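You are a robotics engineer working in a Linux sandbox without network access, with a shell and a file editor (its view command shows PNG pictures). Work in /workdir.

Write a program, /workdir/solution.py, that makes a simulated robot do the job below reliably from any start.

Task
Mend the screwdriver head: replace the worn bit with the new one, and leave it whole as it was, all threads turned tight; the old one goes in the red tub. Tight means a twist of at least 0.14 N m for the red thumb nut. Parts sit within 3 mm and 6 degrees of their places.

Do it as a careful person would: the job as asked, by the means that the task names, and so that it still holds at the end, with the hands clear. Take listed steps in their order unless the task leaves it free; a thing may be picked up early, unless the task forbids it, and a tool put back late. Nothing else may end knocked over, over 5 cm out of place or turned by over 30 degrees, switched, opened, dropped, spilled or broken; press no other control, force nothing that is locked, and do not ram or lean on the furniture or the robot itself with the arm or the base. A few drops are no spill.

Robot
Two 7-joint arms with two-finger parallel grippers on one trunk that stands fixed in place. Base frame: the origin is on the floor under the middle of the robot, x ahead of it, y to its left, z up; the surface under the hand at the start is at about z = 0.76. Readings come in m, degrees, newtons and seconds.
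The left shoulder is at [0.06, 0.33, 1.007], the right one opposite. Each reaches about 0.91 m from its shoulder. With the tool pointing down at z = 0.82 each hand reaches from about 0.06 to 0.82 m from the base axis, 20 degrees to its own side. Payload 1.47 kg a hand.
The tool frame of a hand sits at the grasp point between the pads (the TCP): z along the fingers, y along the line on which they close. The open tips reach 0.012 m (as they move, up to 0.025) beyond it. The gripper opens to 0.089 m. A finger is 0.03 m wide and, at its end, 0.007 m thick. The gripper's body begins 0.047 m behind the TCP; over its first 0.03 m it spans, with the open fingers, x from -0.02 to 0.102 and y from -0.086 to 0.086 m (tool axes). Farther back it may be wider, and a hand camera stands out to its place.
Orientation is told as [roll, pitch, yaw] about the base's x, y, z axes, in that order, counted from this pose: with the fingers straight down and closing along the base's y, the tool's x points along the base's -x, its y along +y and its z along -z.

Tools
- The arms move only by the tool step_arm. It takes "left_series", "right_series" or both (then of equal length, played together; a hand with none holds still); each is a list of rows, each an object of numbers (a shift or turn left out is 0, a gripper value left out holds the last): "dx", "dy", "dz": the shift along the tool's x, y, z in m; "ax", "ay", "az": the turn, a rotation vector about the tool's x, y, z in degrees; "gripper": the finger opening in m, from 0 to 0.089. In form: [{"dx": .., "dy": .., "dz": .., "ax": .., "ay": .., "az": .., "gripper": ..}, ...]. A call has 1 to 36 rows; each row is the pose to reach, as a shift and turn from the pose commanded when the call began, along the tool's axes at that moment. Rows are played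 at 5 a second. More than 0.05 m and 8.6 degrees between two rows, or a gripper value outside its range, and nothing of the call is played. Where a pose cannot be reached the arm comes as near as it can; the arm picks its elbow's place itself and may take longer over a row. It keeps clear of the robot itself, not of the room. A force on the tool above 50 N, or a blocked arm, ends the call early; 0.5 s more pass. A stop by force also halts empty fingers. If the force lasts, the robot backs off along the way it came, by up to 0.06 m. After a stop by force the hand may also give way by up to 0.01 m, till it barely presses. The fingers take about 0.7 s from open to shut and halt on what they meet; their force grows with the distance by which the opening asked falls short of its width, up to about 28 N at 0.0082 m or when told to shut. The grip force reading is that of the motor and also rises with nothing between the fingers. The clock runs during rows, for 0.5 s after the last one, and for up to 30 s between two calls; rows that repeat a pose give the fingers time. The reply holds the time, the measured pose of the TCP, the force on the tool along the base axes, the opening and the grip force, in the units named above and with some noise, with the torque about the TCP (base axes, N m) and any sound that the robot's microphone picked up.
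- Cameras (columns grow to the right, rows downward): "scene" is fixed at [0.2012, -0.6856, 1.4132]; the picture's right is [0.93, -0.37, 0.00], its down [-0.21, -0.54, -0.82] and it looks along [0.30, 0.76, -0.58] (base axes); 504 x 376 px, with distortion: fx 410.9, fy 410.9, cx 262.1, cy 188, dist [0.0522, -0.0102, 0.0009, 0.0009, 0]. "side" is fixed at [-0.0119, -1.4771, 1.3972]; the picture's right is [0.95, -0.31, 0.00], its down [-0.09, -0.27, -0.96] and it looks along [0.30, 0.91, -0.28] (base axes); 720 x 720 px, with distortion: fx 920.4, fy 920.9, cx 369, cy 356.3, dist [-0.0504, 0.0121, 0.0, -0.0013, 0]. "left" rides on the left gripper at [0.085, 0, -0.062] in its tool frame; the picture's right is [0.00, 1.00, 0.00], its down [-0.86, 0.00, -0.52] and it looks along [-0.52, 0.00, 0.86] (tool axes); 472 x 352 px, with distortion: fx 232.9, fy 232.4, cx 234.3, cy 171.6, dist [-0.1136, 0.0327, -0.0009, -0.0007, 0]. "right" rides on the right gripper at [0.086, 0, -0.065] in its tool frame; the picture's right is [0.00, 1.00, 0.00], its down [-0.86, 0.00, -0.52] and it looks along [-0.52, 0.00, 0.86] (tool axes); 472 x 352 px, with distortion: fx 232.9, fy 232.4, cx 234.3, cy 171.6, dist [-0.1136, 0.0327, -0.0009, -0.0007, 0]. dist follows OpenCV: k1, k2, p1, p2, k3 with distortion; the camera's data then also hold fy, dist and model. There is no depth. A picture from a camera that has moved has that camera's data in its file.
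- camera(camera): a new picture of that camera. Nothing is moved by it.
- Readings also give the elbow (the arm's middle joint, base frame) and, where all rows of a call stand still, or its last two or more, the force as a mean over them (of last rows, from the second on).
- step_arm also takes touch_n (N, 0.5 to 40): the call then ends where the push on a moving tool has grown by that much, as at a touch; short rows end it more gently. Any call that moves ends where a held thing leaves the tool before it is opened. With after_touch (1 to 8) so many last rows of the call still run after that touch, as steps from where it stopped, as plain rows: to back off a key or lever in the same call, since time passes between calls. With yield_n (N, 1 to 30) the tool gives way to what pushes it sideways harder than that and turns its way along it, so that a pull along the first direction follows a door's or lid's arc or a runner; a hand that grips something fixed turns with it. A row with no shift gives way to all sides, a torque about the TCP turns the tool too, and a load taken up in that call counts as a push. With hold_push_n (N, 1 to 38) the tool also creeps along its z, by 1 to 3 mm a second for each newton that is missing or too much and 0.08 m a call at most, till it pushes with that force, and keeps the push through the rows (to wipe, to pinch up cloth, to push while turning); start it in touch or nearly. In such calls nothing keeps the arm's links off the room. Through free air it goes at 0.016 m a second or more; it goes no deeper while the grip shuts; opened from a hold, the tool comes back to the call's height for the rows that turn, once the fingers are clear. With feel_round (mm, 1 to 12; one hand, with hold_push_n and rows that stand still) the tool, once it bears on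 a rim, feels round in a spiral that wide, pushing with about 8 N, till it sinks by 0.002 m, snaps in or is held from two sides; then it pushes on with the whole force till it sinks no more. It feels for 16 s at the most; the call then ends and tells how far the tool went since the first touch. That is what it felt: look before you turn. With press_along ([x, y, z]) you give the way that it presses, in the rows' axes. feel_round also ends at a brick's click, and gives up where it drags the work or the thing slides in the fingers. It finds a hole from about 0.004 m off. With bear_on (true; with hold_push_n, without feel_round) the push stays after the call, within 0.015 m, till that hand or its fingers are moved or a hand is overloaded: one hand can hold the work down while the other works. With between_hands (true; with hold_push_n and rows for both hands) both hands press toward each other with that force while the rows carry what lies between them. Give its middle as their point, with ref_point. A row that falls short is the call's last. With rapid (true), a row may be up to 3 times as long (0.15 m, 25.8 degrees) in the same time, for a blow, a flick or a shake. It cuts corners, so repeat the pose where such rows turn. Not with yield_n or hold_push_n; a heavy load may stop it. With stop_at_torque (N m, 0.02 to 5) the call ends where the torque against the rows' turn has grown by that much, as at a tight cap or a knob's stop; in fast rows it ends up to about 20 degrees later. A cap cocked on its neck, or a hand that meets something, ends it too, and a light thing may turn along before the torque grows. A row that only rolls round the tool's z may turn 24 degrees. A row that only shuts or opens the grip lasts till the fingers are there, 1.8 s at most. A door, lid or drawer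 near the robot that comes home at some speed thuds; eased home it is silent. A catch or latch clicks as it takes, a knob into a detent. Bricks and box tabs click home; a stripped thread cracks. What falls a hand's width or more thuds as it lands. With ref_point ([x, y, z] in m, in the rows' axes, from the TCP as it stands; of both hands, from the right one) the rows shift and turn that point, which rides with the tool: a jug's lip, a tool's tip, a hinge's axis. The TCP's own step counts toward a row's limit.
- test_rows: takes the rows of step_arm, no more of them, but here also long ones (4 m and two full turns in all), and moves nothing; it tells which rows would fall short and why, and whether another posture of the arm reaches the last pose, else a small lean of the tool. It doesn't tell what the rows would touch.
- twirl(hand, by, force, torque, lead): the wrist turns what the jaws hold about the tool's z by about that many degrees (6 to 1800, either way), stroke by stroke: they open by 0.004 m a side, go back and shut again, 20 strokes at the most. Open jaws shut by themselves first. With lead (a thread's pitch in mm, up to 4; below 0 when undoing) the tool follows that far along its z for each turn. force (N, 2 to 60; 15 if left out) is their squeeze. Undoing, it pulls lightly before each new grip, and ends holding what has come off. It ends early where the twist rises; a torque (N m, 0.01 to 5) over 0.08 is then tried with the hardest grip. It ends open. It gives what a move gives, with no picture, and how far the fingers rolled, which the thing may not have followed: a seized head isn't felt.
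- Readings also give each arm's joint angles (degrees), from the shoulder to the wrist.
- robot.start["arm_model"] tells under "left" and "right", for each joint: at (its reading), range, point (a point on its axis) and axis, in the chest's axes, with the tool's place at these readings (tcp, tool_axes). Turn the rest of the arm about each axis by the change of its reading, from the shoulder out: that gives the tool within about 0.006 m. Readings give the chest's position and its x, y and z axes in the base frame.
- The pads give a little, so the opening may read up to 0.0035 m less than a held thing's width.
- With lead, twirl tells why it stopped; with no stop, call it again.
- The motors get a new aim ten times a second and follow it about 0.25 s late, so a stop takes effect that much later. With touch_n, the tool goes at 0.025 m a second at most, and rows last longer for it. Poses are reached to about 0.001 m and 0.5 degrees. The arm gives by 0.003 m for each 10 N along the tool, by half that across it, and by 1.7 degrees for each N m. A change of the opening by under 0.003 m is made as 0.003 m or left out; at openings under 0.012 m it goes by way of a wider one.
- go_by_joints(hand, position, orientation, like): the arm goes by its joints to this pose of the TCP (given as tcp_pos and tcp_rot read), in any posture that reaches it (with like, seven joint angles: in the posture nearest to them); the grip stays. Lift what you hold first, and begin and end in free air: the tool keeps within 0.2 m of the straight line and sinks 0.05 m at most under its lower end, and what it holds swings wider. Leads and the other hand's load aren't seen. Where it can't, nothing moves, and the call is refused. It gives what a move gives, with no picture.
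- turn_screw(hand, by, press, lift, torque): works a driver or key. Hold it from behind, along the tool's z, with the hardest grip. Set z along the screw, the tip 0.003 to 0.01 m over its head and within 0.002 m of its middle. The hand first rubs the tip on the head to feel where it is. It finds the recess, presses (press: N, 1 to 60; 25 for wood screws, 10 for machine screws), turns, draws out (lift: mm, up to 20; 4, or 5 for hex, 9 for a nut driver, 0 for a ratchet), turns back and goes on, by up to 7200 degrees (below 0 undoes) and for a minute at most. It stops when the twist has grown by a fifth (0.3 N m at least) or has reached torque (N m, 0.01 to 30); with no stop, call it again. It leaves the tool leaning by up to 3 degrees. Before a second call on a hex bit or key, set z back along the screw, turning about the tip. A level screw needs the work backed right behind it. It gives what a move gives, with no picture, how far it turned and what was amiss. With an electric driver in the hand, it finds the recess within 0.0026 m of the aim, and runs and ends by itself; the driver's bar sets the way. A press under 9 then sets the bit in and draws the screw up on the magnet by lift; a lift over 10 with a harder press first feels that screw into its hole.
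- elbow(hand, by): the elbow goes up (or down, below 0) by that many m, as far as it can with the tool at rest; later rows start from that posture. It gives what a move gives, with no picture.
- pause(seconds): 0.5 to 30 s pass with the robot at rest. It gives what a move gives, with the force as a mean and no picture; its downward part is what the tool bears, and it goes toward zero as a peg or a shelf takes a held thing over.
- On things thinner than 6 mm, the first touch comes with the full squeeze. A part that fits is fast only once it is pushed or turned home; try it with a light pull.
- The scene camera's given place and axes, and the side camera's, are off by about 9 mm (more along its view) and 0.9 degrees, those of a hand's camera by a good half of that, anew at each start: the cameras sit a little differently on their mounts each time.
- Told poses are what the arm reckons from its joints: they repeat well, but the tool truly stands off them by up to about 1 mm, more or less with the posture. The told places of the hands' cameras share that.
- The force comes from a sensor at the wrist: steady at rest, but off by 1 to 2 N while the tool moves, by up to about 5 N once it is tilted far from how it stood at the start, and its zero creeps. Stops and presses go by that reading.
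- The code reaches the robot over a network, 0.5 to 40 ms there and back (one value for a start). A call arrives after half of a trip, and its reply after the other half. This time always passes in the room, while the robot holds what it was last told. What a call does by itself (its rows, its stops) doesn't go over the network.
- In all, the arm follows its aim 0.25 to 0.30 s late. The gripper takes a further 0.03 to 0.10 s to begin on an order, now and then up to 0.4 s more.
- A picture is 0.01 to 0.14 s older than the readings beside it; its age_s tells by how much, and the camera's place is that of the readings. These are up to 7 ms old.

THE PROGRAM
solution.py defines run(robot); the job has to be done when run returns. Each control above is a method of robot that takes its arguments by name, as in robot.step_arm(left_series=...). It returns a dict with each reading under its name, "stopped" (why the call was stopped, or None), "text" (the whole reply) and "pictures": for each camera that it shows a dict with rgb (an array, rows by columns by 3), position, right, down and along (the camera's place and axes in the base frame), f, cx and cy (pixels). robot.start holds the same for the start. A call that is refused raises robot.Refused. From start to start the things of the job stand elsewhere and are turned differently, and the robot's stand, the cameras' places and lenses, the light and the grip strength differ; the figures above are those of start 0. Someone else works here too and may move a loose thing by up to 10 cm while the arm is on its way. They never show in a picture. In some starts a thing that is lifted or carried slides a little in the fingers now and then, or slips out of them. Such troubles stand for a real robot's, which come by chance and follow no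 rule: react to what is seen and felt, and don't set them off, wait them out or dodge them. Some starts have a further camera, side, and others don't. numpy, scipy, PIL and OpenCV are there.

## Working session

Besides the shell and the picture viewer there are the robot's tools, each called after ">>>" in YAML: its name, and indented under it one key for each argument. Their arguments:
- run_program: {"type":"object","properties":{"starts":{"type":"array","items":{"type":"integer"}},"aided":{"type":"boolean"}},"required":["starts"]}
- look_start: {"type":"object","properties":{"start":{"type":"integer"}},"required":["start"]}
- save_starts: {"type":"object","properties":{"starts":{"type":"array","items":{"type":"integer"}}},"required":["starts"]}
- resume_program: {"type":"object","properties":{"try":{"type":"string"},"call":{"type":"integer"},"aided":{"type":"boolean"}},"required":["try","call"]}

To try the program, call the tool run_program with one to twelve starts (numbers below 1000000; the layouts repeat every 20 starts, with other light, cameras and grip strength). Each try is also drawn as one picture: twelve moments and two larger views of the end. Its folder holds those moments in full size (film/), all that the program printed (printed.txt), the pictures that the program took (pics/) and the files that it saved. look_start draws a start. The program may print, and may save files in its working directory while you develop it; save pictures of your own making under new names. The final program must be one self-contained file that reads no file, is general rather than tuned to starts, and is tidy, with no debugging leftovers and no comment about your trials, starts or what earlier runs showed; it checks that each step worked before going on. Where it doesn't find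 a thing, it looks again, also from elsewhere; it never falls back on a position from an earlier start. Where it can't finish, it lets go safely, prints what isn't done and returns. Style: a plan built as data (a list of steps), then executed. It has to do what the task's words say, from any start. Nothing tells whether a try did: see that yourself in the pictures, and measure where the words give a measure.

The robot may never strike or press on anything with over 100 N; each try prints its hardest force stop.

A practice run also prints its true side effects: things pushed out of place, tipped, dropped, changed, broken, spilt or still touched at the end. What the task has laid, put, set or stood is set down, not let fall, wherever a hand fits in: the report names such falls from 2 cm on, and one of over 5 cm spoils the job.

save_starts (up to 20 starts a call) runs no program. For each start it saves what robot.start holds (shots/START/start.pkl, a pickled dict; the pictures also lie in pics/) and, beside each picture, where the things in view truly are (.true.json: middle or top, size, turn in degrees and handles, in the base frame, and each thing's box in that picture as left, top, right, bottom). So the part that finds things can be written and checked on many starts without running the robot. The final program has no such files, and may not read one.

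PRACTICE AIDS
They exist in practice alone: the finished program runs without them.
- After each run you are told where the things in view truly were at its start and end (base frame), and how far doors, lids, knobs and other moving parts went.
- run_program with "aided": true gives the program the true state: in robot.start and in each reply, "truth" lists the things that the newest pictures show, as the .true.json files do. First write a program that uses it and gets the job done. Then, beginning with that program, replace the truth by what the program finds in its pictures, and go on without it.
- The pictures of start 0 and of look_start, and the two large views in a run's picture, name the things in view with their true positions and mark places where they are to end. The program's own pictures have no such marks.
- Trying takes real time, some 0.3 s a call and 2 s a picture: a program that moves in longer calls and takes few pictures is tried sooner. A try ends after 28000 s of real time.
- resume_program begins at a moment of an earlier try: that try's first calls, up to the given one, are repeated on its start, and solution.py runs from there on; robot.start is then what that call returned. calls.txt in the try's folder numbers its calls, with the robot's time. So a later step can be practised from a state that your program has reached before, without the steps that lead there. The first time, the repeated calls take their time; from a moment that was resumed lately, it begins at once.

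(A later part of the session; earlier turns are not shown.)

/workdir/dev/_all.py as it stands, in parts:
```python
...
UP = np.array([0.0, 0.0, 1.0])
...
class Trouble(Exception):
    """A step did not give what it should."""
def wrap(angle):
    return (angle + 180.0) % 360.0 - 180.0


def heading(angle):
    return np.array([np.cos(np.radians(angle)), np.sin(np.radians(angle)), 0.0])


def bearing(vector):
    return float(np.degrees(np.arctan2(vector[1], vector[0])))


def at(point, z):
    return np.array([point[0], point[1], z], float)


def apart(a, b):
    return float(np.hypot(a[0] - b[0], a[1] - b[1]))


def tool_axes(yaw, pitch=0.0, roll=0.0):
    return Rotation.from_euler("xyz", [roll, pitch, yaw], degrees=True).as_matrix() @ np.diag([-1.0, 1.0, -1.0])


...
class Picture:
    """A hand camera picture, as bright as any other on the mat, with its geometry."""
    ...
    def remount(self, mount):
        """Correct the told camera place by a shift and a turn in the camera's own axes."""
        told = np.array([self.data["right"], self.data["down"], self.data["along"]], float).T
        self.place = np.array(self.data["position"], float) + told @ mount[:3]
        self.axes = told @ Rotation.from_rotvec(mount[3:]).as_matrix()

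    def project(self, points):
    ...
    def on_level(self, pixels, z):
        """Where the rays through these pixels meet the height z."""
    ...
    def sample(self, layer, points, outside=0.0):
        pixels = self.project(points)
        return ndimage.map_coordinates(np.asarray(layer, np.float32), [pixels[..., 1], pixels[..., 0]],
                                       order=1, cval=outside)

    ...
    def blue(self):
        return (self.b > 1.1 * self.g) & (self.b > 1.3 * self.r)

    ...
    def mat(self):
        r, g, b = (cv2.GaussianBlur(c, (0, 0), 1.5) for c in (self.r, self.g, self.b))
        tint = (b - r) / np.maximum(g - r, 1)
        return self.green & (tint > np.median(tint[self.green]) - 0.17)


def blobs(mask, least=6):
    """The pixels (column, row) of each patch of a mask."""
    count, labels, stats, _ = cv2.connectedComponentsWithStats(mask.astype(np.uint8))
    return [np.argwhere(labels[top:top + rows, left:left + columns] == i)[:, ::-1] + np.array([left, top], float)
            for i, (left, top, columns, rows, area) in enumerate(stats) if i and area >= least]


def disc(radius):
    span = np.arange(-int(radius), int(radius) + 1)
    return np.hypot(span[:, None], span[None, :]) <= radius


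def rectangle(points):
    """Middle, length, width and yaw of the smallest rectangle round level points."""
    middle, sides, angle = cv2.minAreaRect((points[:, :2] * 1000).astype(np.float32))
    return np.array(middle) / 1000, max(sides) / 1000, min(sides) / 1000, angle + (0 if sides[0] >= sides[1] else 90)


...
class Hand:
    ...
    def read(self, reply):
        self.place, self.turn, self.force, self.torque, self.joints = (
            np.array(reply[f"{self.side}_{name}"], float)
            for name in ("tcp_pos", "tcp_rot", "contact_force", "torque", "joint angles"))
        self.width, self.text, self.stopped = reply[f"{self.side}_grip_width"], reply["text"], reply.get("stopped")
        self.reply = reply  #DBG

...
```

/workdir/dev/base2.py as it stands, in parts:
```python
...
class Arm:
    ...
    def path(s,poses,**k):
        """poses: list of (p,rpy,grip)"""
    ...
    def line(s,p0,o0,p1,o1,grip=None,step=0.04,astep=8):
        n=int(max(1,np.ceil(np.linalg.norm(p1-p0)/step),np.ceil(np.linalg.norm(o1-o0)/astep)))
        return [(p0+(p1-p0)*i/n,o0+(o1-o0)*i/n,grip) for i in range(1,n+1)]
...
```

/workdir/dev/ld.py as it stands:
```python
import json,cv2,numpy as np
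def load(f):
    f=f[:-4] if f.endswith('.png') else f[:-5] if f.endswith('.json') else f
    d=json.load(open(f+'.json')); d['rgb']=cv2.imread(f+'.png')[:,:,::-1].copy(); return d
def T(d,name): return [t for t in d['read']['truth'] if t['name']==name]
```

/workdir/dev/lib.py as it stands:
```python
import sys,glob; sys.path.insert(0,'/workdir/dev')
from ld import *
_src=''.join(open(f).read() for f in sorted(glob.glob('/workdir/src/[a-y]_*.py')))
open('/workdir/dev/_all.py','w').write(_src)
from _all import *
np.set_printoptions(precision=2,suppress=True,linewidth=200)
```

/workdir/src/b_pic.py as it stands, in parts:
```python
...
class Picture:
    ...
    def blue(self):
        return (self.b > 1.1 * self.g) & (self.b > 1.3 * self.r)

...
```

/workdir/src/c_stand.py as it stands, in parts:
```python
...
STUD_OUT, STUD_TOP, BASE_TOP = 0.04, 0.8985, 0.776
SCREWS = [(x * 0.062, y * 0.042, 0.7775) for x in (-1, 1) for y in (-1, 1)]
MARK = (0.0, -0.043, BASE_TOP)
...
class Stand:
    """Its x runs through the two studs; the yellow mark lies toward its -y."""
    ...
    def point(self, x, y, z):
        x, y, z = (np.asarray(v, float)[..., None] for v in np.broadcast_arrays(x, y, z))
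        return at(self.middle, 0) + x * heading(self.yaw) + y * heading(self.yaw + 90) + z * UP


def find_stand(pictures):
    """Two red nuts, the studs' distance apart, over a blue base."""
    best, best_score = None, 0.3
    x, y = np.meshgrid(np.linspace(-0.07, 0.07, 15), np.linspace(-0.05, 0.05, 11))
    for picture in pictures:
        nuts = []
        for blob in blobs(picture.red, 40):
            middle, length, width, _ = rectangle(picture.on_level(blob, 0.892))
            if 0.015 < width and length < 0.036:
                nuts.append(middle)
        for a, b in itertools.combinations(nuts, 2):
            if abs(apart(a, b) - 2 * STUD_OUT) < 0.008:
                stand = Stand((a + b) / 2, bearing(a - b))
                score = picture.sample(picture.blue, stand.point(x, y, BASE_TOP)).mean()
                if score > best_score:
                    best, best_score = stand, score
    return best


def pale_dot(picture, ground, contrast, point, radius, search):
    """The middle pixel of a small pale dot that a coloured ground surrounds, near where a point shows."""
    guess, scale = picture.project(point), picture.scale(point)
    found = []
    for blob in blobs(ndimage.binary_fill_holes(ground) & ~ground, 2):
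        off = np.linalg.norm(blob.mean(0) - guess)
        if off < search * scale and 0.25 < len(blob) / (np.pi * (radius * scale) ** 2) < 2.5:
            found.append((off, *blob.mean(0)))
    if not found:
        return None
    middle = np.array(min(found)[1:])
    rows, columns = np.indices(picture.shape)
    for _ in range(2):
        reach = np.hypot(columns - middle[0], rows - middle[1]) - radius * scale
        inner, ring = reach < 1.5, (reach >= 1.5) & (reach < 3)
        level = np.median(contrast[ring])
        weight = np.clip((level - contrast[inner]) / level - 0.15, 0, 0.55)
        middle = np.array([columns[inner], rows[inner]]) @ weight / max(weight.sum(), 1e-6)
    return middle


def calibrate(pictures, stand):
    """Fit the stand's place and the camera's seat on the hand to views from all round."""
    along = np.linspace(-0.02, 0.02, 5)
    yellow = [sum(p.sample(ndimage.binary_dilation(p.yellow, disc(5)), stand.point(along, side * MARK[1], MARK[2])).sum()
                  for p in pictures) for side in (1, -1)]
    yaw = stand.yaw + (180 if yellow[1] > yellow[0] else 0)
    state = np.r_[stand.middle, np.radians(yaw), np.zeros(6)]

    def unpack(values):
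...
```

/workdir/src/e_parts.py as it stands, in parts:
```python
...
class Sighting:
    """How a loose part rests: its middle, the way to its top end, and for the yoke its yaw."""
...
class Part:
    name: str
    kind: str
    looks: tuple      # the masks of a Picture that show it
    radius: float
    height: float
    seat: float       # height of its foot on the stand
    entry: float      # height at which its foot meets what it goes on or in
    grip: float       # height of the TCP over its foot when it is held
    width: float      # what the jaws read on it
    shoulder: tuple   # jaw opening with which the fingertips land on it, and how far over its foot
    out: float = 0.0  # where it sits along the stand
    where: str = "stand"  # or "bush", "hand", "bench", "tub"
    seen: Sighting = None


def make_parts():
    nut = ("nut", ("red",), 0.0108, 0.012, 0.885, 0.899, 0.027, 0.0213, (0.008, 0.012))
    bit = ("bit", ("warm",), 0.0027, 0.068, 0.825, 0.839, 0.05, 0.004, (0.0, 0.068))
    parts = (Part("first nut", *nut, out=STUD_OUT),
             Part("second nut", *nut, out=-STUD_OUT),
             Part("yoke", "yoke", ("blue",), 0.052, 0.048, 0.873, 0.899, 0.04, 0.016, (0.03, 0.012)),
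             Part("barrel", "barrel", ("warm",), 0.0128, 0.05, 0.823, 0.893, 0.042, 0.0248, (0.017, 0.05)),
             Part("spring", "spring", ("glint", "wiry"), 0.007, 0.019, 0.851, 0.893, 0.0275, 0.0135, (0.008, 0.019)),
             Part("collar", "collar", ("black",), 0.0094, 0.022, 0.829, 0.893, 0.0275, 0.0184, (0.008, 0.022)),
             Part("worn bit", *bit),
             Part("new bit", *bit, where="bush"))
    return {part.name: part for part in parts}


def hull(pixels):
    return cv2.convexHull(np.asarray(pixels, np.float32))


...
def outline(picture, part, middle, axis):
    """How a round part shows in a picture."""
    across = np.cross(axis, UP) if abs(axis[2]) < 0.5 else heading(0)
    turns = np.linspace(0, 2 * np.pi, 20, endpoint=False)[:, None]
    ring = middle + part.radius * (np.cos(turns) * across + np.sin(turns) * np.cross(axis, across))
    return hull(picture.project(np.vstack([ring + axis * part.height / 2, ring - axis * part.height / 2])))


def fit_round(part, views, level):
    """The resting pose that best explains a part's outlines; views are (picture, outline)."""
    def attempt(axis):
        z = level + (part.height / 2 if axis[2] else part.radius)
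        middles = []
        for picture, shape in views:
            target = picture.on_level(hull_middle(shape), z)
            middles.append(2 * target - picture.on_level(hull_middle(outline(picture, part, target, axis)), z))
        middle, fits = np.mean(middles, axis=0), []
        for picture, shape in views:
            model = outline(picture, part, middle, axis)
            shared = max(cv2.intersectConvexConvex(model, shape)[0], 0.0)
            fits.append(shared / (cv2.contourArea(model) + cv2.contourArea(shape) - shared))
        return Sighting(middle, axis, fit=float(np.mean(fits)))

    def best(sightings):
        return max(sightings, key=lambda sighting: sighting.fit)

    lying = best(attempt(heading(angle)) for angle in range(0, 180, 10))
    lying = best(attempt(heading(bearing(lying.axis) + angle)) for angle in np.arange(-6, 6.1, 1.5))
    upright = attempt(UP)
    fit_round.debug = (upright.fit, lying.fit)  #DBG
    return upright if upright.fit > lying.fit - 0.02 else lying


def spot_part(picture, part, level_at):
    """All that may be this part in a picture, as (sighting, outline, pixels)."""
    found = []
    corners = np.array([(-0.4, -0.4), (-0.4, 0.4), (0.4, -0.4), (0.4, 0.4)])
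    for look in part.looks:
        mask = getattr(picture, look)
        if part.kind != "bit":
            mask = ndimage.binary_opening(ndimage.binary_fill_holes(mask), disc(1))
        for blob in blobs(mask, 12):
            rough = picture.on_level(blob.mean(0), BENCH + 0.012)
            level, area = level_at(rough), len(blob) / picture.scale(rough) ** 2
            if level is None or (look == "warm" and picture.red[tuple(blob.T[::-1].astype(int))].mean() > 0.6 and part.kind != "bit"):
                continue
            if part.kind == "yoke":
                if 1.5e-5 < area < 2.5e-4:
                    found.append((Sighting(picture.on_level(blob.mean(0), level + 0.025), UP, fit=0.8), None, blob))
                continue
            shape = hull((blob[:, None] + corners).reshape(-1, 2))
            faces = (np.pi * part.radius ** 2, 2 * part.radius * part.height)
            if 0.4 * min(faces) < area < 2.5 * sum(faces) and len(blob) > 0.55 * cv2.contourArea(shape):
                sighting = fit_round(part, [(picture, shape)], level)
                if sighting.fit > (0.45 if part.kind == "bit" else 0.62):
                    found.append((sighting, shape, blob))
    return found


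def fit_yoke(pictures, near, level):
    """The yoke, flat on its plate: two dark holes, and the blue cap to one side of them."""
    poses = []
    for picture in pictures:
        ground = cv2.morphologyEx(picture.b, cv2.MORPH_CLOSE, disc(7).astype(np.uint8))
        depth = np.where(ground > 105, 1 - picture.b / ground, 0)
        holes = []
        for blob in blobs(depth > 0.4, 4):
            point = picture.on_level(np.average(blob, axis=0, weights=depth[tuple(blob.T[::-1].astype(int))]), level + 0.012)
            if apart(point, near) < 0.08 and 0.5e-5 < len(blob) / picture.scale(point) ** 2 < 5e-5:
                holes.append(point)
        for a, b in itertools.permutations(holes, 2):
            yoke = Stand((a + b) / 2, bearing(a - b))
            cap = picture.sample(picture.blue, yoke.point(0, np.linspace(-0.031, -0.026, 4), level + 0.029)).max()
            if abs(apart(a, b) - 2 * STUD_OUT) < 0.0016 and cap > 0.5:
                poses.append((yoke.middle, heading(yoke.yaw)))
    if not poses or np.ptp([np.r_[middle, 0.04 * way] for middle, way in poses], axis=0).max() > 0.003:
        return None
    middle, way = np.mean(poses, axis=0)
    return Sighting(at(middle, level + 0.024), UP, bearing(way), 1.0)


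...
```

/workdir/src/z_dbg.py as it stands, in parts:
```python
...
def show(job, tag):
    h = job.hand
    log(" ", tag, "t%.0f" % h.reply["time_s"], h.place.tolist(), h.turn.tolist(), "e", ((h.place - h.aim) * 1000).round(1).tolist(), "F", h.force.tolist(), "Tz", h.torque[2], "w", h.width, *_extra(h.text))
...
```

```bash
cd /workdir; python3 - <<'E'
import re
s=open('src/c_stand.py').read()
a=s.index('def find_stand'); b=s.index('def pale_dot')
s=s[:a]+'''def find_stand(pictures):
    """The stand's blue base; which way round it lies is left open."""
    found = []
    for picture in pictures:
        for blob in blobs(ndimage.binary_closing(picture.blue, disc(3)), 1200):
            middle, length, width, yaw = rectangle(picture.on_level(blob, BASE_TOP - 0.002))
            misfit = abs(length - 0.15) + abs(width - 0.11)
            if misfit < 0.02:
                found.append((misfit + 0.03 * apart(middle, picture.place), Stand(middle, yaw)))
    return min(found, key=lambda f: f[0])[1] if found else None


'''+s[b:]
a=s.index('def calibrate')
s=s[:a]+'''def stand_marks(picture, stand, search):
    """The screw heads and stud ends that a picture shows, as (picture, spot on the stand, pixel)."""
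    redness = (picture.r - picture.g) / (picture.r + picture.g)
    blueness = (picture.b - picture.r) / (picture.b + picture.r)
    marks = [((x, 0, STUD_TOP), picture.red, redness, 0.0025) for x in (-STUD_OUT, STUD_OUT)]
    marks += [(spot, picture.blue, blueness, 0.004) for spot in SCREWS]
    pixels = [pale_dot(picture, ground, contrast, stand.point(*spot), radius, search) for spot, ground, contrast, radius in marks]
    return [(picture, mark[0], pixel) for mark, pixel in zip(marks, pixels) if pixel is not None]


def stand_shift(picture, stand):
    """How far the stand's screw heads lie from where they were; None if too few of them show."""
    shifts = [picture.on_level(pixel, spot[2]) - stand.point(*spot)
              for _, spot, pixel in stand_marks(picture, stand, 0.005) if spot in SCREWS]
    return float(np.median(np.linalg.norm(shifts, axis=1))) if len(shifts) >= 2 else None


def calibrate(pictures, stand, mount, doubt):
    """Fit the stand's place and the camera's seat on the hand, known to within doubt, to views from all round."""
    along = np.linspace(-0.02, 0.02, 5)
    yellow = [sum(p.sample(ndimage.binary_dilation(p.yellow, disc(5)), stand.point(along, side * MARK[1], MARK[2])).sum()
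                  for p in pictures) for side in (1, -1)]
    yaw = stand.yaw + (180 if yellow[1] > yellow[0] else 0)
    state = np.r_[stand.middle, np.radians(yaw), mount]

    def unpack(values):
        for picture in pictures:
            picture.remount(values[3:])
        return Stand(values[:2], float(np.degrees(values[2])))

    def misses(values, marks):
        guess = unpack(values)
        return np.array([picture.project(guess.point(*spot)) - pixel for picture, spot, pixel in marks])

    def cost(values, marks):
        return np.r_[misses(values, marks).ravel(), (values[3:] - mount) / (doubt * np.repeat([1, 2], 3))]

    for search in (0.025, 0.004):
        guess = unpack(state)
        marks = [mark for picture in pictures for mark in stand_marks(picture, guess, search)]
        if len(marks) < 10:
            raise Trouble("too little of the stand can be made out")
        state = least_squares(cost, state, args=(marks,), loss="soft_l1", f_scale=0.5, x_scale=0.01).x
    if np.median(np.linalg.norm(misses(state, marks), axis=1)) > 1.2:
        raise Trouble("the views of the stand do not agree")
    calibrate.debug = (marks, misses(state, marks))  #DBG
    return unpack(state), state[3:]
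'''
open('src/c_stand.py','w').write(s)
E
cat > dev/t9.py <<'E'
from lib import *
import os
for r in sorted(glob.glob('runs/012_start*')):
    P=[Picture(load(f),np.zeros(6)) for f in sorted(glob.glob(r+'/*survey*.json'))]
    V=[Picture(load(f),np.zeros(6)) for f in sorted(glob.glob(r+'/*cal.json'))]
    st,m=calibrate(V,find_stand(P),np.zeros(6),0.02)
    out=[]
    for f in sorted(glob.glob(r+'/p*carry_*.json')+glob.glob(r+'/p*over_*.json')+glob.glob(r+'/p*left_*.json')):
        d=load(f); p=Picture(d,m); s=stand_shift(p,st)
        out.append('%s:%d/%s'%(os.path.basename(f)[5]+os.path.basename(f).split('_')[2][:3],len(stand_marks(p,st,0.005)),'-' if s is None else '%.1f'%(s*1000)))
    print(r[5:],(st.middle-d['stand'][:2])*1000,round(wrap(st.yaw-d['stand'][2]),2),' '.join(out))
E
python3 dev/t9.py
```

```text
012_start0 [-0. -0.] -0.0 oyok:3/0.2 obar:4/0.1 ospr:4/0.3 ocol:4/0.2
012_start3 [ 0. -0.] 0.0 oyok:3/0.2 obar:4/0.5 ospr:4/0.3 ocol:4/0.4 obit:0/- cnew:4/0.5 lnew:4/0.3
012_start4 [-0. -0.] -0.0 oyok:3/0.1 obar:4/0.3 ospr:4/0.1 ocol:4/0.2 obit:0/- cnew:4/0.2 lnew:4/0.4 ccol:4/0.4 lcol:4/0.4 cspr:4/0.3 lspr:4/0.3 cbar:4/0.4 lbar:4/0.1 cyok:2/0.2 lyok:3/0.3 csec:2/0.3 lsec:5/0.4
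012_start5 [0. 0.] 0.0 oyok:3/0.4 obar:4/0.3 ospr:4/0.4 ocol:4/0.4
012_start7 [-0.  0.] -0.0 oyok:1/- obar:1/- ospr:1/- ocol:1/- obit:0/- cnew:1/- lnew:1/- ccol:1/- lcol:1/- cspr:1/- lspr:1/- cbar:1/- lbar:1/- cyok:1/- lyok:1/- csec:2/0.5 lsec:4/0.7 cfir:1/- lfir:3/-
012_start8 [ 0. -0.] 0.0 oyok:3/0.2 obar:4/0.4 ospr:4/0.5 ocol:4/0.4 obit:0/- cnew:4/0.3 lnew:4/0.3 ccol:4/0.3 lcol:4/0.4 cspr:4/0.3 lspr:4/0.2 cbar:4/0.2 lbar:4/0.2 cyok:2/0.1 lyok:3/0.3 csec:3/0.3 lsec:3/0.2 cfir:3/0.2 lfir:4/0.3
```

```bash
cd /workdir; cat > dev/t10.py <<'E'
from lib import *
ims=[]
for f in ['runs/012_start7/p022_over_barrel.json','runs/012_start7/p074_carry_firstnut.json','runs/012_start7/p037_over_bit.json']:
    d=load(f); p=Picture(d,np.array(d['mount'])); st=Stand(np.array(d['stand'][:2]),d['stand'][2])
    im=np.clip(p.rgb,0,255).astype(np.uint8)[:,:,::-1].copy()
    m=np.repeat(p.blue[...,None],3,2).astype(np.uint8)*255
    for s in SCREWS:
        u=p.project(st.point(*s)).round().astype(int); cv2.circle(m,tuple(map(int,u)),8,(0,0,255),1)
        if 10<u[0]<460 and 10<u[1]<340: print(p.rgb[u[1]+7,u[0]].round(),p.rgb[u[1]-6,u[0]].round(),end=' ')
    print()
    ims.append(np.vstack([im,m]))
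cv2.imwrite('m.png',np.hstack(ims))
E
python3 dev/t10.py
```

```text
[ 67. 102. 116.] [ 76. 103. 113.] [ 99. 122. 133.] [104. 124. 132.] [ 75. 108. 118.] [ 72. 103. 116.] [ 78. 113. 118.] [ 87. 118. 130.] 
[ 88. 120. 134.] [ 90. 117. 126.] [198. 194. 182.] [110. 106.  91.] [ 79. 110. 122.] [ 85. 109. 115.] [ 90. 126. 133.] [101. 131. 143.] 
[92. 91. 61.] [102. 106.  89.] [39. 65. 48.] [177. 175. 158.] 
```

View /workdir/m.png

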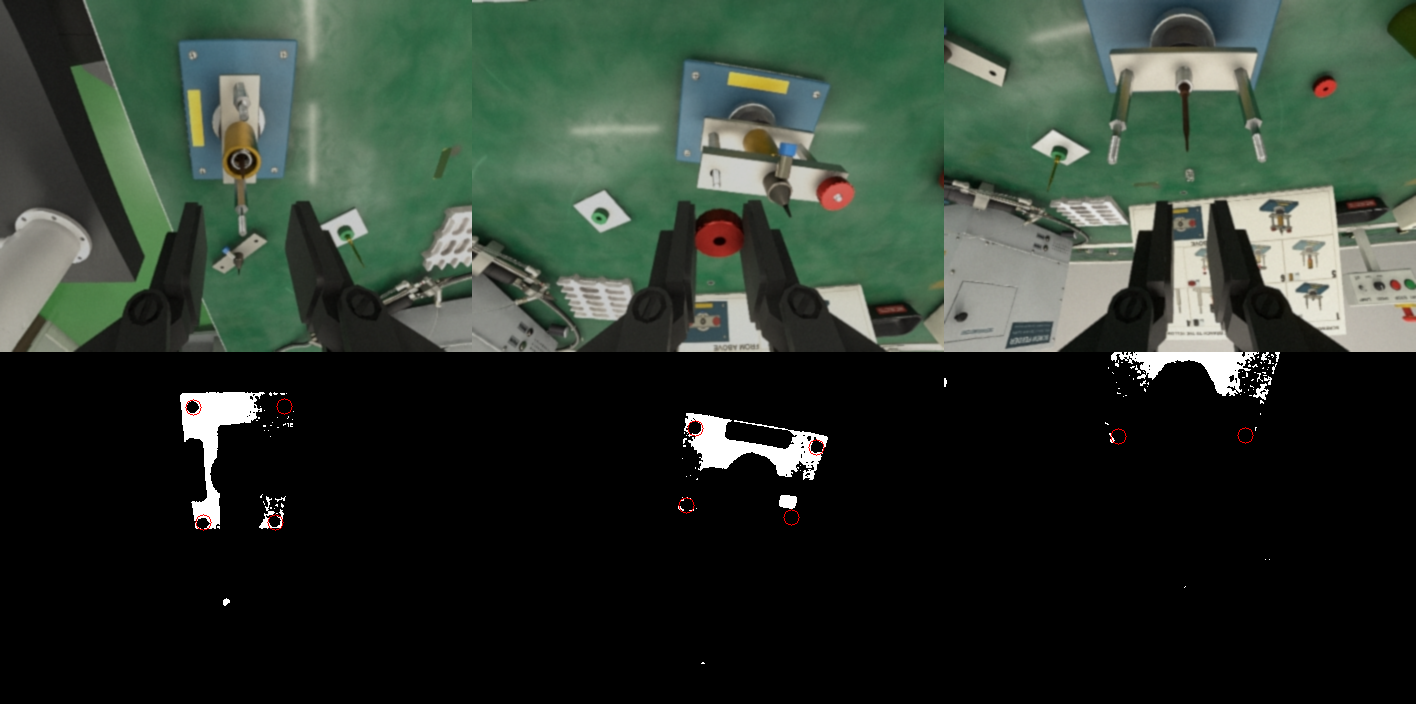

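```bash
cd /workdir; ls shots | head -30 | tr '\n' ' '; ls shots/0 shots/0/pics; cat > dev/t11.py <<'E'
from lib import *
import pickle,os
rows=[]
for s in sorted(os.listdir('shots'),key=int):
    st=pickle.load(open(f'shots/{s}/start.pkl','rb'))
    for cam in ('left','right'):
        p=Picture(st['pictures'][cam],np.zeros(6))
        tr=json.load(open(glob.glob(f'shots/{s}/pics/*{cam}.true.json')[0]))
        tr=tr if isinstance(tr,list) else tr.get('things',tr)
        t=[x for x in tr if x['name']=='service stand']
        g=p.green; mat=np.median(p.rgb[g],0)
        w=(p.rgb.min(-1)>120)&(p.rgb.max(-1)<235)&(np.ptp(p.rgb,axis=-1)<45)&(p.g<1.1*np.maximum(p.r,p.b)); wh=np.median(p.rgb[w],0)
        bl=(p.b>0.97*p.g)&(p.b>1.22*p.r)&(p.g>50)
        base=np.zeros(3)
        if t and 'box' in t[0]:
            l,tp,r,b=map(int,t[0]['box']); m=np.zeros_like(bl); m[max(tp,0):b,max(l,0):r]=1
            if (m&bl).sum()>100: base=np.median(p.rgb[m&bl],0)
        rows.append((int(s),mat[2]/mat[1],mat[2]/mat[0],wh[2]/wh[1],wh[2]/wh[0],base[2]/(base[1]+1e-6),base[2]/(base[0]+1e-6)))
R=np.array(rows); print('mat b/g b/r, white b/g b/r, base b/g b/r'); print(R[np.argsort(R[:,4])][[0,1,2,3,4,5,20,-6,-5,-4,-3,-2,-1]]); print(R.max(0),R[R[:,5]>0].min(0))
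E
python3 dev/t11.py
```

```text
0 1 10 11 12 13 14 15 16 17 18 19 2 3 4 5 6 7 8 9 shots/0:
pics
start.pkl

shots/0/pics:
000_left.json
000_left.png
000_left.true.json
000_right.json
000_right.png
000_right.true.json
000_scene.json
000_scene.png
000_scene.true.json
000_side.json
000_side.png
000_side.true.json
mat b/g b/r, white b/g b/r, base b/g b/r
[[ 9.    0.66  1.06  0.91  0.89  1.11  1.46]
 [ 3.    0.72  1.28  0.92  0.89  1.14  1.52]
 [ 8.    0.72  1.18  0.93  0.89  1.14  1.51]
 [11.    0.73  1.28  0.93  0.9   1.16  1.61]
 [ 7.    0.7   1.22  0.92  0.9   1.12  1.55]
 [13.    0.73  1.23  0.95  0.9   1.16  1.53]
 [14.    0.77  1.35  0.97  1.    1.18  1.67]
 [ 0.    0.77  1.45  1.    1.05  1.2   1.8 ]
 [14.    0.79  1.52  0.99  1.06  1.17  1.75]
 [18.    0.76  1.42  1.03  1.07  1.24  1.8 ]
 [18.    0.8   1.52  1.01  1.07  1.26  1.92]
 [ 5.    0.8   1.51  1.    1.07  1.21  1.79]
 [17.    0.76  1.39  1.02  1.09  1.2   1.77]]
[19.    0.8   1.52  1.03  1.09  1.26  1.92] [0.   0.66 1.06 0.91 0.89 1.11 1.45]
```

```bash
cd /workdir; python3 - <<'E'
s=open('src/b_pic.py').read()
s=s.replace("return (self.b > 1.1 * self.g) & (self.b > 1.3 * self.r)","return (self.b > 0.98 * self.g) & (self.b > 1.19 * self.r) & (self.g > 45)")
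open('src/b_pic.py','w').write(s)
s=open('src/e_parts.py').read()
s=s.replace('''    out: float = 0.0  # where it sits along the stand
''','''    lit: float = 1.0  # the upper share of its height that shows in those masks when it stands
    out: float = 0.0  # where it sits along the stand
''')
s=s.replace("0.027, 0.0213, (0.008, 0.012))","0.027, 0.0213, (0.008, 0.012), 0.25)")
s=s.replace("0.0248, (0.017, 0.05))","0.0248, (0.017, 0.05), 0.85)")
s=s.replace('''    return hull(picture.project(np.vstack([ring + axis * part.height / 2, ring - axis * part.height / 2])))''',
'''    top = ring + axis * part.height / 2
    return hull(picture.project(np.vstack([top, top - axis * part.height * (part.lit if axis[2] else 1)])))''')
s=s.replace('''def fit_round(part, views, level):''','''def cross_fix(pictures, points):
    """One point from several views of it, each trusted across its line of sight and hardly along it."""
    sights = [heading(bearing(point - picture.place)) for picture, point in zip(pictures, points)]
    weights = [np.eye(3) - 0.95 * np.outer(sight, sight) for sight in sights]
    return np.linalg.solve(sum(weights), sum(weight @ point for weight, point in zip(weights, points)))


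def fit_round(part, views, level):''')
s=s.replace("middle, fits = np.mean(middles, axis=0), []","middle, fits = cross_fix([picture for picture, _ in views], middles), []")
s=s.replace("picture.on_level(blob.mean(0), level + 0.025), UP, fit=0.8)","picture.on_level(blob.mean(0), level + 0.018), UP, fit=0.8)")
s=s.replace("yoke.point(0, np.linspace(-0.031, -0.026, 4), level + 0.029)","yoke.point(0, np.linspace(-0.029, -0.023, 4), level + 0.018)")
open('src/e_parts.py','w').write(s)
E
python3 dev/t9.py; python3 dev/t7.py
```

```text
012_start0 [ 0. -0.] 0.0 oyok:3/0.2 obar:4/0.1 ospr:4/0.3 ocol:4/0.2
012_start3 [0. 0.] 0.0 oyok:3/0.2 obar:4/0.5 ospr:4/0.3 ocol:4/0.4 obit:0/- cnew:4/0.5 lnew:4/0.3
012_start4 [-0. -0.] -0.0 oyok:3/0.1 obar:4/0.3 ospr:4/0.1 ocol:4/0.2 obit:0/- cnew:4/0.2 lnew:4/0.4 ccol:4/0.4 lcol:4/0.4 cspr:4/0.3 lspr:4/0.3 cbar:4/0.4 lbar:4/0.1 cyok:3/0.3 lyok:4/0.3 csec:2/0.3 lsec:5/0.4
012_start5 [0.01 0.01] -0.01 oyok:3/0.4 obar:2/0.1 ospr:3/0.5 ocol:3/0.4
012_start7 [-0.11 -0.03] 0.01 oyok:4/0.4 obar:4/0.5 ospr:4/0.3 ocol:4/0.2 obit:0/- cnew:4/0.2 lnew:4/0.3 ccol:4/0.4 lcol:4/0.5 cspr:4/0.4 lspr:4/0.4 cbar:4/0.5 lbar:4/0.4 cyok:3/0.3 lyok:3/0.4 csec:2/0.3 lsec:4/0.6 cfir:4/0.6 lfir:4/0.5
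012_start8 [-0.01  0.01] -0.03 oyok:3/0.2 obar:4/0.4 ospr:4/0.5 ocol:4/0.4 obit:0/- cnew:4/0.4 lnew:4/0.3 ccol:4/0.4 lcol:4/0.4 cspr:4/0.3 lspr:4/0.2 cbar:4/0.2 lbar:4/0.3 cyok:3/0.1 lyok:3/0.3 csec:3/0.3 lsec:3/0.2 cfir:3/0.2 lfir:4/0.3
nut 0.03 p1/3 -0.7,0.1 u0.93 l0.88 | p1/1 0.1,-0.1 u0.89 l0.89 | p1/1 -1.3,-0.1 u0.89 l0.89 | p1/1 -1.6,-0.5 u0.90 l0.88 | p1/1 -0.6,0.3 u0.89 l0.88 | p1/1 0.1,-0.2 u0.88 l0.90 | f1/2 -1.1,0.1 u0.90 l0.90 | f1/1 0.1,-0.2 u0.86 l0.92 | p1/1 -0.8,-0.2 u0.87 l0.89 | p1/2 -0.8,-0.5 u0.88 l0.89 | p1/1 -0.0,0.0 u0.92 l0.88 | p1/2 0.1,-0.5 u0.90 l0.88 | f1/2 -1.4,-1.1 u0.91 l0.89 | f1/1 -2.1,0.6 u0.91 l0.90 | p1/2 -0.3,-0.1 u0.91 l0.89 | p1/1 -0.9,-0.4 u0.89 l0.88 | f1/1 -0.4,-0.0 u0.90 l0.89 | f1/1 -0.2,-0.3 u0.88 l0.90
yoke 0.02 p1 (array([-0.1, -0.4]), 0.4) | p3 (array([ 0.7, -0.4]), 0.1) | p2 (array([-0.5, -0.5]), -0.2) | f1 (array([-1. ,  0.1]), -0.2) | p1 (array([-0. ,  0.3]), -0.3) | p2 (array([-1.7,  0.3]), -0.1) | f1 (array([-1.2,  0.1]), 0.0) | p1 (array([-1.2,  0.5]), 0.2) | f1 (array([-1.6,  0.4]), 0.2)
barrel 0.05 p1/1 -0.3,-0.1 u0.90 l0.79 | p1/1 -0.7,0.5 u0.89 l0.77 | p1/1 -1.3,-0.4 u0.89 l0.77 | f1/1 -1.4,-0.0 u0.89 l0.75 | p1/1 -0.7,-0.0 u0.91 l0.78 | p1/1 -0.8,-1.1 u0.90 l0.77 | f1/1 -1.1,-1.2 u0.89 l0.76 | p1/1 -0.5,0.6 u0.90 l0.76 | f1/1 -1.2,0.5 u0.90 l0.74
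spring 0.13 p2/6 -0.4,-0.5 u0.94 l0.91 | p2/3 -1.3,0.8 u0.94 l0.83 | p2/3 -1.2,0.0 u0.94 l0.83 | f2/6 -0.6,0.1 u0.93 l0.82 | p2/9 -0.5,-0.3 u0.91 l0.82 | p2/3 -1.3,-1.0 u0.92 l0.86 | f2/2 -0.9,-1.0 u0.94 l0.85 | p1/2 -0.2,0.1 u0.95 l0.85 | f2/3 -0.5,0.2 u0.96 l0.87
collar 0.06 p1/2 -0.3,0.5 u0.95 l0.87 b1.03 | p1/2 0.3,0.6 u0.93 l0.86 b1.01 | f1/1 0.8,0.4 u0.92 l0.84 b1.02 | p1/1 0.7,0.3 u0.95 l0.89 b1.01 | f1/3 -0.3,-0.4 u0.93 l0.84 b1.03 | p1/2 -3.6,0.8 u0.78 l0.79 b0.93 | p1/3 -1.9,-0.3 u0.95 l0.87 b1.00 | f1/2 -1.3,-0.2 u0.95 l0.87 b1.06 | p1/1 -0.1,0.7 u0.95 l0.88 b1.02 | f1/2 0.0,0.9 u0.94 l0.87 b1.02
tub2.json True tub3.json True tub2.json True tub3.json True tub2.json False tub3.json True tub2.json True tub3.json True 
```

```bash
cd /workdir; python3 - <<'E'
s=open('src/c_stand.py').read()
s=s.replace('''    for blob in blobs(ndimage.binary_fill_holes(ground) & ~ground, 2):''','''    around = cv2.morphologyEx(contrast, cv2.MORPH_CLOSE, disc(radius * scale + 3).astype(np.uint8))
    for blob in blobs(ndimage.binary_fill_holes(ground) & (contrast < 0.55 * around), 2):''')
open('src/c_stand.py','w').write(s)
s=open('src/e_parts.py').read()
s=s.replace('''                poses.append((yoke.middle, heading(yoke.yaw)))
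    if not poses or np.ptp([np.r_[middle, 0.04 * way] for middle, way in poses], axis=0).max() > 0.003:
        return None
    middle, way = np.mean(poses, axis=0)
    return Sighting(at(middle, level + 0.024), UP, bearing(way), 1.0)''','''                poses.append((picture, yoke.middle, heading(yoke.yaw)))
    if not poses or np.ptp([np.r_[middle, 0.04 * way] for _, middle, way in poses], axis=0).max() > 0.003:
        return None
    seen_in, middles, ways = zip(*poses)
    return Sighting(at(cross_fix(seen_in, middles), level + 0.024), UP, bearing(sum(ways)), 1.0)''')
open('src/e_parts.py','w').write(s)
E
python3 dev/t9.py; python3 dev/t2.py 2>&1 | tail -20; cat runs/013_start4/log.txt | head -40; cat dev/x1.py
```

```text
012_start0 [ 0.01 -0.01] 0.01 oyok:3/0.2 obar:4/0.2 ospr:4/0.3 ocol:4/0.2
012_start3 [-0. -0.] -0.0 oyok:3/0.2 obar:4/0.5 ospr:4/0.3 ocol:4/0.4 obit:0/- cnew:4/0.5 lnew:4/0.3
012_start4 [0. 0.] -0.0 oyok:4/0.2 obar:4/0.3 ospr:4/0.1 ocol:4/0.2 obit:0/- cnew:4/0.2 lnew:4/0.4 ccol:4/0.4 lcol:4/0.4 cspr:4/0.3 lspr:4/0.3 cbar:4/0.4 lbar:4/0.1 cyok:3/0.3 lyok:4/0.3 csec:2/0.3 lsec:5/0.4
012_start5 [0.02 0.01] -0.0 oyok:3/0.4 obar:4/0.3 ospr:4/0.4 ocol:4/0.4
012_start7 [-0.11 -0.03] 0.01 oyok:4/0.4 obar:4/0.5 ospr:4/0.3 ocol:4/0.2 obit:0/- cnew:4/0.2 lnew:4/0.3 ccol:4/0.4 lcol:4/0.5 cspr:4/0.4 lspr:4/0.4 cbar:4/0.5 lbar:4/0.4 cyok:3/0.3 lyok:3/0.4 csec:2/0.3 lsec:4/0.6 cfir:4/0.6 lfir:4/0.5
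012_start8 [-0.01  0.01] -0.03 oyok:3/0.2 obar:4/0.4 ospr:4/0.5 ocol:4/0.4 obit:0/- cnew:4/0.4 lnew:4/0.3 ccol:4/0.4 lcol:4/0.4 cspr:4/0.3 lspr:4/0.2 cbar:4/0.2 lbar:4/0.3 cyok:3/0.1 lyok:3/0.3 csec:3/0.3 lsec:3/0.2 cfir:3/0.2 lfir:4/0.3
Traceback (most recent call last):
  File "/workdir/dev/t2.py", line 11, in <module>
    st2,m=calibrate(P,st)
          ~~~~~~~~~^^^^^^
TypeError: calibrate() missing 2 required positional arguments: 'mount' and 'doubt'
== survey
  pic p001_survey
  pic p002_survey
  pic p003_survey
  pic p004_survey
  pic p005_cal
  pic p006_cal
  pic p007_cal
  pic p008_cal
  pic p009_cal
  pic p010_cal
stand [ 0.5391 -0.1718] 222.2996 mount [-0.0021  0.0052  0.0014 -0.0065  0.0116  0.0055] tub (array([0.4831, 0.2312]), 127.216552734375) plate [ 0.5789 -0.3609]
== exp
  grip first nut t46 [0.5104, -0.1985, 0.9124] [0.2, 0.1, -164.2] e [0.9, 0.3, 0.4] F [0.0, -1.4, 1.0] Tz -0.06 w 0.0217
hand 0.0 nut 1.0 T [ 0.   -0.07  0.02 -0.08] w 0.0217
hand 3.1 nut 4.0 T [-0.06 -0.05 -0.07 -0.01] w 0.0217
hand 6.0 nut 7.0 T [-0.04  0.04 -0.04  0.05] w 0.0217
hand 9.0 nut 10.0 T [-0.03 -0.03  0.02 -0.02] w 0.0217
hand 12.1 nut 14.0 T [ 0.    0.05 -0.01 -0.02] w 0.0217
hand 15.4 nut 17.0 T [-0.03  0.01  0.    0.02] w 0.0217
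hand 18.4 nut 20.0 T [-0.03  0.03 -0.01  0.04] w 0.0217
hand 37.9 nut 40.0 T [ 0.03  0.02  0.01 -0.01] w 0.0217
hand 18.4 nut 21.0 T [ 0.03 -0.03  0.02 -0.01] w 0.0217
hand 14.4 nut 17.0 T [ 0.    0.    0.03 -0.01] w 0.0217
hand 10.2 nut 15.0 T [ 0.04  0.02  0.   -0.03] w 0.0217
hand 6.4 nut 14.0 T [ 0.04 -0.03 -0.01 -0.03] w 0.0213
hand 2.5 nut 10.0 T [ 0.07 -0.03  0.    0.06] w 0.0213
hand -1.6 nut 6.0 T [ 0.04  0.   -0.05  0.04] w 0.0213
hand -5.9 nut 3.0 T [ 0.13  0.07 -0.04  0.07] w 0.0213
hand -9.7 nut -1.0 T [0.1  0.   0.05 0.03] w 0.0207
hand -13.6 nut -4.0 T [0.16 0.05 0.09 0.06] w 0.0207
hand -17.8 nut -7.0 T [0.2  0.08 0.07 0.02] w 0.0207
hand -21.6 nut -10.0 T [0.22 0.06 0.12 0.05] w 0.0213
hand -25.5 nut -14.0 T [0.23 0.1  0.06 0.04] w 0.0213
hand -29.6 nut -17.0 T [0.31 0.2  0.17 0.12] w 0.0213
hand -33.7 nut -20.0 T [0.27 0.19 0.18 0.11] w 0.0213
hand -37.7 nut -23.0 T [0.3  0.18 0.15 0.11] w 0.0217
hand -41.6 nut -23.0 T [0.22 0.12 0.08 0.09] w 0.0217
hand -45.5 nut -23.0 T [0.22 0.12 0.06 0.08] w 0.022
hand -49.5 nut -24.0 T [0.18 0.08 0.04 0.07] w 0.022

def lateral(h):
    e=np.array(h.reply['right_elbow'])-SHOULDER; w=h.place-SHOULDER
    return round(float(e@heading(bearing(w)+90)),3)
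def nutyaw(job,p):
    r=job.robot.camera(camera='right')
    t=min([t for t in r['truth'] if 'nut' in t['name']],key=lambda t:apart(t['centre'],p)); return t['yaw']
def exp(self):
    hand, part = self.hand, self.parts['first nut']
    tcp = self.stand.point(part.out, 0, part.seat + part.grip)
    yaw = yaw_at(tcp, 180)
    hand.travel(tcp + 0.04 * UP, yaw, opening=0.03)
    print('lat',lateral(hand),hand.joints)
    t=hand.reply['time_s']; hand.read(self.robot.elbow(hand='right',by=0.3)); print('lat',lateral(hand),hand.joints,round(hand.reply['time_s']-t,1),((hand.place-hand.aim)*1000).round(1),_extra(hand.text))
    hand.line_up(tcp + 0.017 * UP, yaw, heights=(0.008, 0))
    hand.sink(tcp[2], 5)
    n0=nutyaw(self,tcp)
    self.hold(part); hand.ease(); y0=hand.turn[2]
    def rep():
        T=[hand.torque[2]]
        for _ in range(3):
            hand.read(self.robot.pause(seconds=0.5)); T.append(hand.torque[2])
        log('hand',round(wrap(hand.turn[2]-y0),1),'nut',wrap(nutyaw(self,tcp)-n0),'T',np.array(T),'w',hand.width,*_extra(hand.text))
    rep()
    for _ in range(6): hand.spin(3); rep()
    hand.spin(20); rep(); hand.spin(-20); rep()
    for _ in range(22):
        hand.spin(-4); s=hand.text; rep()
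        if 'heard' in s: log(_extra(s))
    hand.set_jaws(0.03); rep()
    for k in range(4):
        for a in (335,25):
            hand.spin_to(yaw_at(tcp,a)); log('spin',a,lateral(hand),hand.joints)
    hand.to_height(0.97)
Job.exp=exp
PLAN=[('survey',),('exp',)]
```

```bash
cd /workdir; cat > src/f_hand.py <<'E'


# ---------------------------------------------------------------- the hand

SHOULDER = np.array([0.06, -0.33, 1.007])
CAMERA, SIGHT = np.array([0.086, 0.0, -0.065]), np.array([-0.519, 0.0, 0.855])
FINGER, TRAVEL, WIDE_OPEN = 0.025, 0.99, 0.089
WRIST_LOW, WRIST_HIGH = 25.0, 335.0


def wrist(point, yaw):
    """The tool's yaw counted from the arm's own bearing; the wrist cannot pass through 0."""
    return (yaw - bearing(at(point, 0) - SHOULDER)) % 360.0


def yaw_at(point, wrist_angle):
    return wrist_angle + bearing(at(point, 0) - SHOULDER)


def in_reach(tcp, yaw, pitch):
    """Whether the arm can take this pose, and the one above it at the travel height."""
    along, margin = tool_axes(yaw, pitch)[:, 2], min(abs(pitch), 25)
    for z in (tcp[2], max(tcp[2], TRAVEL)):
        flange = at(tcp, z) - 0.247 * along - SHOULDER
        span = np.hypot(flange @ along, np.linalg.norm(np.cross(flange, along)) - 0.076)
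        if not 0.18 < span < 0.625:
            return False
    return WRIST_LOW + margin <= wrist(tcp, yaw) <= WRIST_HIGH - margin


def viewpoint(target, distance, yaw, pitch):
    """Where the TCP is when the camera looks at the target from that far."""
    return target - tool_axes(yaw, pitch) @ (CAMERA + distance * SIGHT)


class Hand:
    """One arm: its newest readings, and the pose that it was last told to take."""

    def __init__(self, robot, side):
        self.robot, self.side = robot, side
        self.load = 0.0  # the width of what it carries
        self.heard = []
        self.read(robot.start)
        self.sync()

    def read(self, reply):
        self.place, self.turn, self.force, self.torque, self.joints = (
            np.array(reply[f"{self.side}_{name}"], float)
            for name in ("tcp_pos", "tcp_rot", "contact_force", "torque", "joint angles"))
        self.width, self.stopped = reply[f"{self.side}_grip_width"], reply.get("stopped")
        self.heard += [line for line in reply["text"].splitlines() if line.startswith("heard")]
        self.reply = reply  #DBG

    def sync(self):
        self.aim, self.aim_turn = self.place.copy(), self.turn.copy()

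    @property
    def yaw(self):
        return self.aim_turn[2]

    def play(self, poses, opening=None, **options):
        """Go through poses (place, [roll, pitch, yaw]); tell whether the call was stopped."""
        for first in range(0, len(poses), 36):
            chunk, axes = poses[first:first + 36], tool_axes(*self.aim_turn[::-1])
            rows = []
            for place, turn in chunk:
                spin = Rotation.from_matrix(axes.T @ tool_axes(*turn[::-1])).as_rotvec(degrees=True)
                row = dict(zip(("dx", "dy", "dz", "ax", "ay", "az"), map(float, np.r_[axes.T @ (place - self.aim), spin])))
                rows.append(row if opening is None else {**row, "gripper": float(opening)})
            dbg_rows(self, rows, options)  #DBG
            self.read(self.robot.step_arm(**{f"{self.side}_series": rows}, **options))
            if "hold_push_n" in options:
                self.sync()
            elif self.stopped:
                self.aim, self.aim_turn = self.nearest([(self.aim, self.aim_turn)] + chunk)
            else:
                self.aim, self.aim_turn = (v.copy() for v in chunk[-1])
            if self.load and ("left the tool" in (self.stopped or "") or self.width < self.load - 0.003):
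                raise Trouble("the part slipped in the fingers")
            if self.stopped:
                return True
        return False

    def nearest(self, poses):
        """The pose on a path that is nearest to where the tool stands."""
        path = np.array([np.r_[pose] for pose in poses])
        fine = np.concatenate([np.linspace(a, b, 20) for a, b in zip(path, path[1:])])
        off = np.linalg.norm(fine[:, :3] - self.place, axis=1) + 0.002 * np.linalg.norm(wrap(fine[:, 3:] - self.turn), axis=1)
        return np.split(fine[off.argmin()].copy(), 2)

    def move(self, place, yaw=None, pitch=None, opening=None, step=0.04, rest=0, **options):
        """A straight move; the yaw goes the way that the wrist allows."""
        place, start = np.array(place, float), self.aim_turn.copy()
        end = np.array([0.0, start[1] if pitch is None else pitch, start[2]])
        if abs(end[1]) < 3:
            end[1] = 0.0
        if yaw is not None:
            end[2] += wrist(place, yaw) - wrist(self.aim, start[2]) + wrap(yaw_at(place, 0) - yaw_at(self.aim, 0))
        count = int(np.ceil(max(1, np.linalg.norm(place - self.aim) / step, np.linalg.norm(end - start) / 8)))
        poses = [(self.aim + (place - self.aim) * k / count, start + (end - start) * k / count) for k in range(1, count + 1)]
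        return self.play(poses + poses[-1:] * rest, opening, **options)

    def free_move(self, place, *arguments, **options):
        """A move through free air, which has to arrive."""
        if self.move(place, *arguments, **options):
            raise Trouble(f"a move was stopped: {self.stopped}")
        if np.linalg.norm(self.place - self.aim) > 0.01 or np.abs(wrap(self.turn - self.aim_turn)).max() > 5:
            self.sync()
            raise Trouble("the arm fell short of its aim")
        self.aim += 0.35 * (self.place - self.aim)
        self.aim_turn += 0.35 * wrap(self.turn - self.aim_turn)

    def rise(self, by, **options):
        return self.move(self.aim + by * UP, **options)

    def spin(self, by, lead=0.0, rate=23.0, **options):
        """Roll the upright tool, counter-clockwise as seen from above, rising by lead for each turn."""
        count = int(np.ceil(abs(by) / rate))
        return self.play([(self.aim + UP * lead * angle / 360, self.aim_turn + UP * angle)
                          for angle in np.linspace(0, by, count + 1)[1:]], **options)

    def spin_to(self, wrist_angle, **options):
        return self.spin(wrist_angle - wrist(self.aim, self.yaw), **options)

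    def set_jaws(self, opening):
        self.play([(self.aim, self.aim_turn)] * 2, opening)
        return self.width

    def climb(self):
        if self.aim[2] < TRAVEL - 0.005:
            self.free_move(at(self.aim, TRAVEL))

    def travel(self, place, yaw, pitch=0.0, opening=None, rest=0):
        """Up to the travel height, across, and down to the place."""
        self.climb()
        upright = abs(self.aim_turn[1]) < 3
        if upright and abs(wrist(place, yaw) - wrist(self.aim, self.yaw)) > 45:
            self.aim_turn[:2] = 0
            if self.spin_to(wrist(place, yaw)):
                raise Trouble(f"a move was stopped: {self.stopped}")
        self.free_move(at(place, max(TRAVEL, place[2])), yaw, pitch, opening, rest=rest if place[2] >= TRAVEL else 0)
        if place[2] < TRAVEL:
            self.free_move(place, yaw, pitch, rest=rest)

    def lower(self, place, force=3.0):
        """Go slowly down to a place; tell whether the tool came to bear on something first."""
        last = np.inf
        while self.move(place, step=0.003, touch_n=force):
            if self.place[2] > last - 0.001:
                return True
            last = self.place[2]
        return False

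    def feel_in(self, width):
        """Push down gently and feel round, that many mm wide, for a way to go deeper."""
        down = tool_axes(*self.aim_turn[::-1]).T @ -UP
        self.play([(self.aim, self.aim_turn)] * 5, hold_push_n=6, feel_round=width, press_along=down.round(4).tolist())

    def ease(self):
        """Give way to the sideways pull of a fixed thing in the fingers."""
        self.move(at(self.place, self.aim[2]))

    def straighten(self):
        """Bring the elbow back over the line from shoulder to hand, if it has drifted far from it."""
        if abs(self.joints[2]) > 35:
            home = np.array([0.38, -0.25, 1.08])
            angle = float(np.clip(wrist(self.aim, self.yaw), 60, 300))
            self.travel(home, yaw_at(home, angle))
            self.read(self.robot.go_by_joints(
                hand=self.side, position=home.tolist(), orientation=[0.0, 0.0, float(wrap(yaw_at(home, angle)))],
                like=[yaw_at(home, 0), 0.0, 0.0, 110.0, 0.0, 70.0, 180.0 - angle]))
            self.sync()
E
grep -n "go_by_joints" -r dev/*.py | head -5; grep -n "joint" runs/013_start4/log.txt | head -3; grep "spin" runs/013_start4/log.txt | head; cat runs/013_start4/printed.txt | head
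```

```text
dev/base.py:61:    return A.call('go_by_joints',hand=A.side,position=list(map(float,p)),orientation=[0,0,float(wrap(psi))],like=posture(A.side,p,psi))
dev/base2.py:66:        r=s.call('go_by_joints',hand=s.side,position=list(map(float,p)),orientation=[0,0,float(wrap(psi))],like=[float(s.sg*phi),0.,0.,110.,0.,70.,float(s.sg*wrap(phi-psi+180))])
spin 335 0.021 [  66.4    5.5  -51.   122.2    5.    54.4 -158.8]
spin 25 0.197 [ 94.2  47.2 -93.4 118.4  49.6  73.3 120.1]
spin 335 0.022 [  68.9    5.8  -53.8  122.3    5.7   54.3 -159.3]
spin 25 0.195 [ 94.2  46.7 -93.3 118.3  49.3  73.2 119.9]
spin 335 0.022 [  67.8    5.7  -52.5  122.1    5.2   54.5 -158.9]
spin 25 0.195 [ 94.6  46.1 -93.2 118.7  48.7  72.3 120.5]
spin 335 0.022 [  67.3    5.8  -52.   122.     5.3   54.5 -159. ]
spin 25 0.189 [ 94.5  44.9 -92.7 118.8  47.9  71.7 120.7]
lat 0.076 [101.1  16.2 -90.3 118.2  18.   63.  -14.1]
lat 0.051 [100.7  10.7 -88.  118.5  12.   61.6  -9.4] 1.0 [ 0.1 -0.6  0.1] ['right hand out of reach, approached as far as the arm can: row 1']
```

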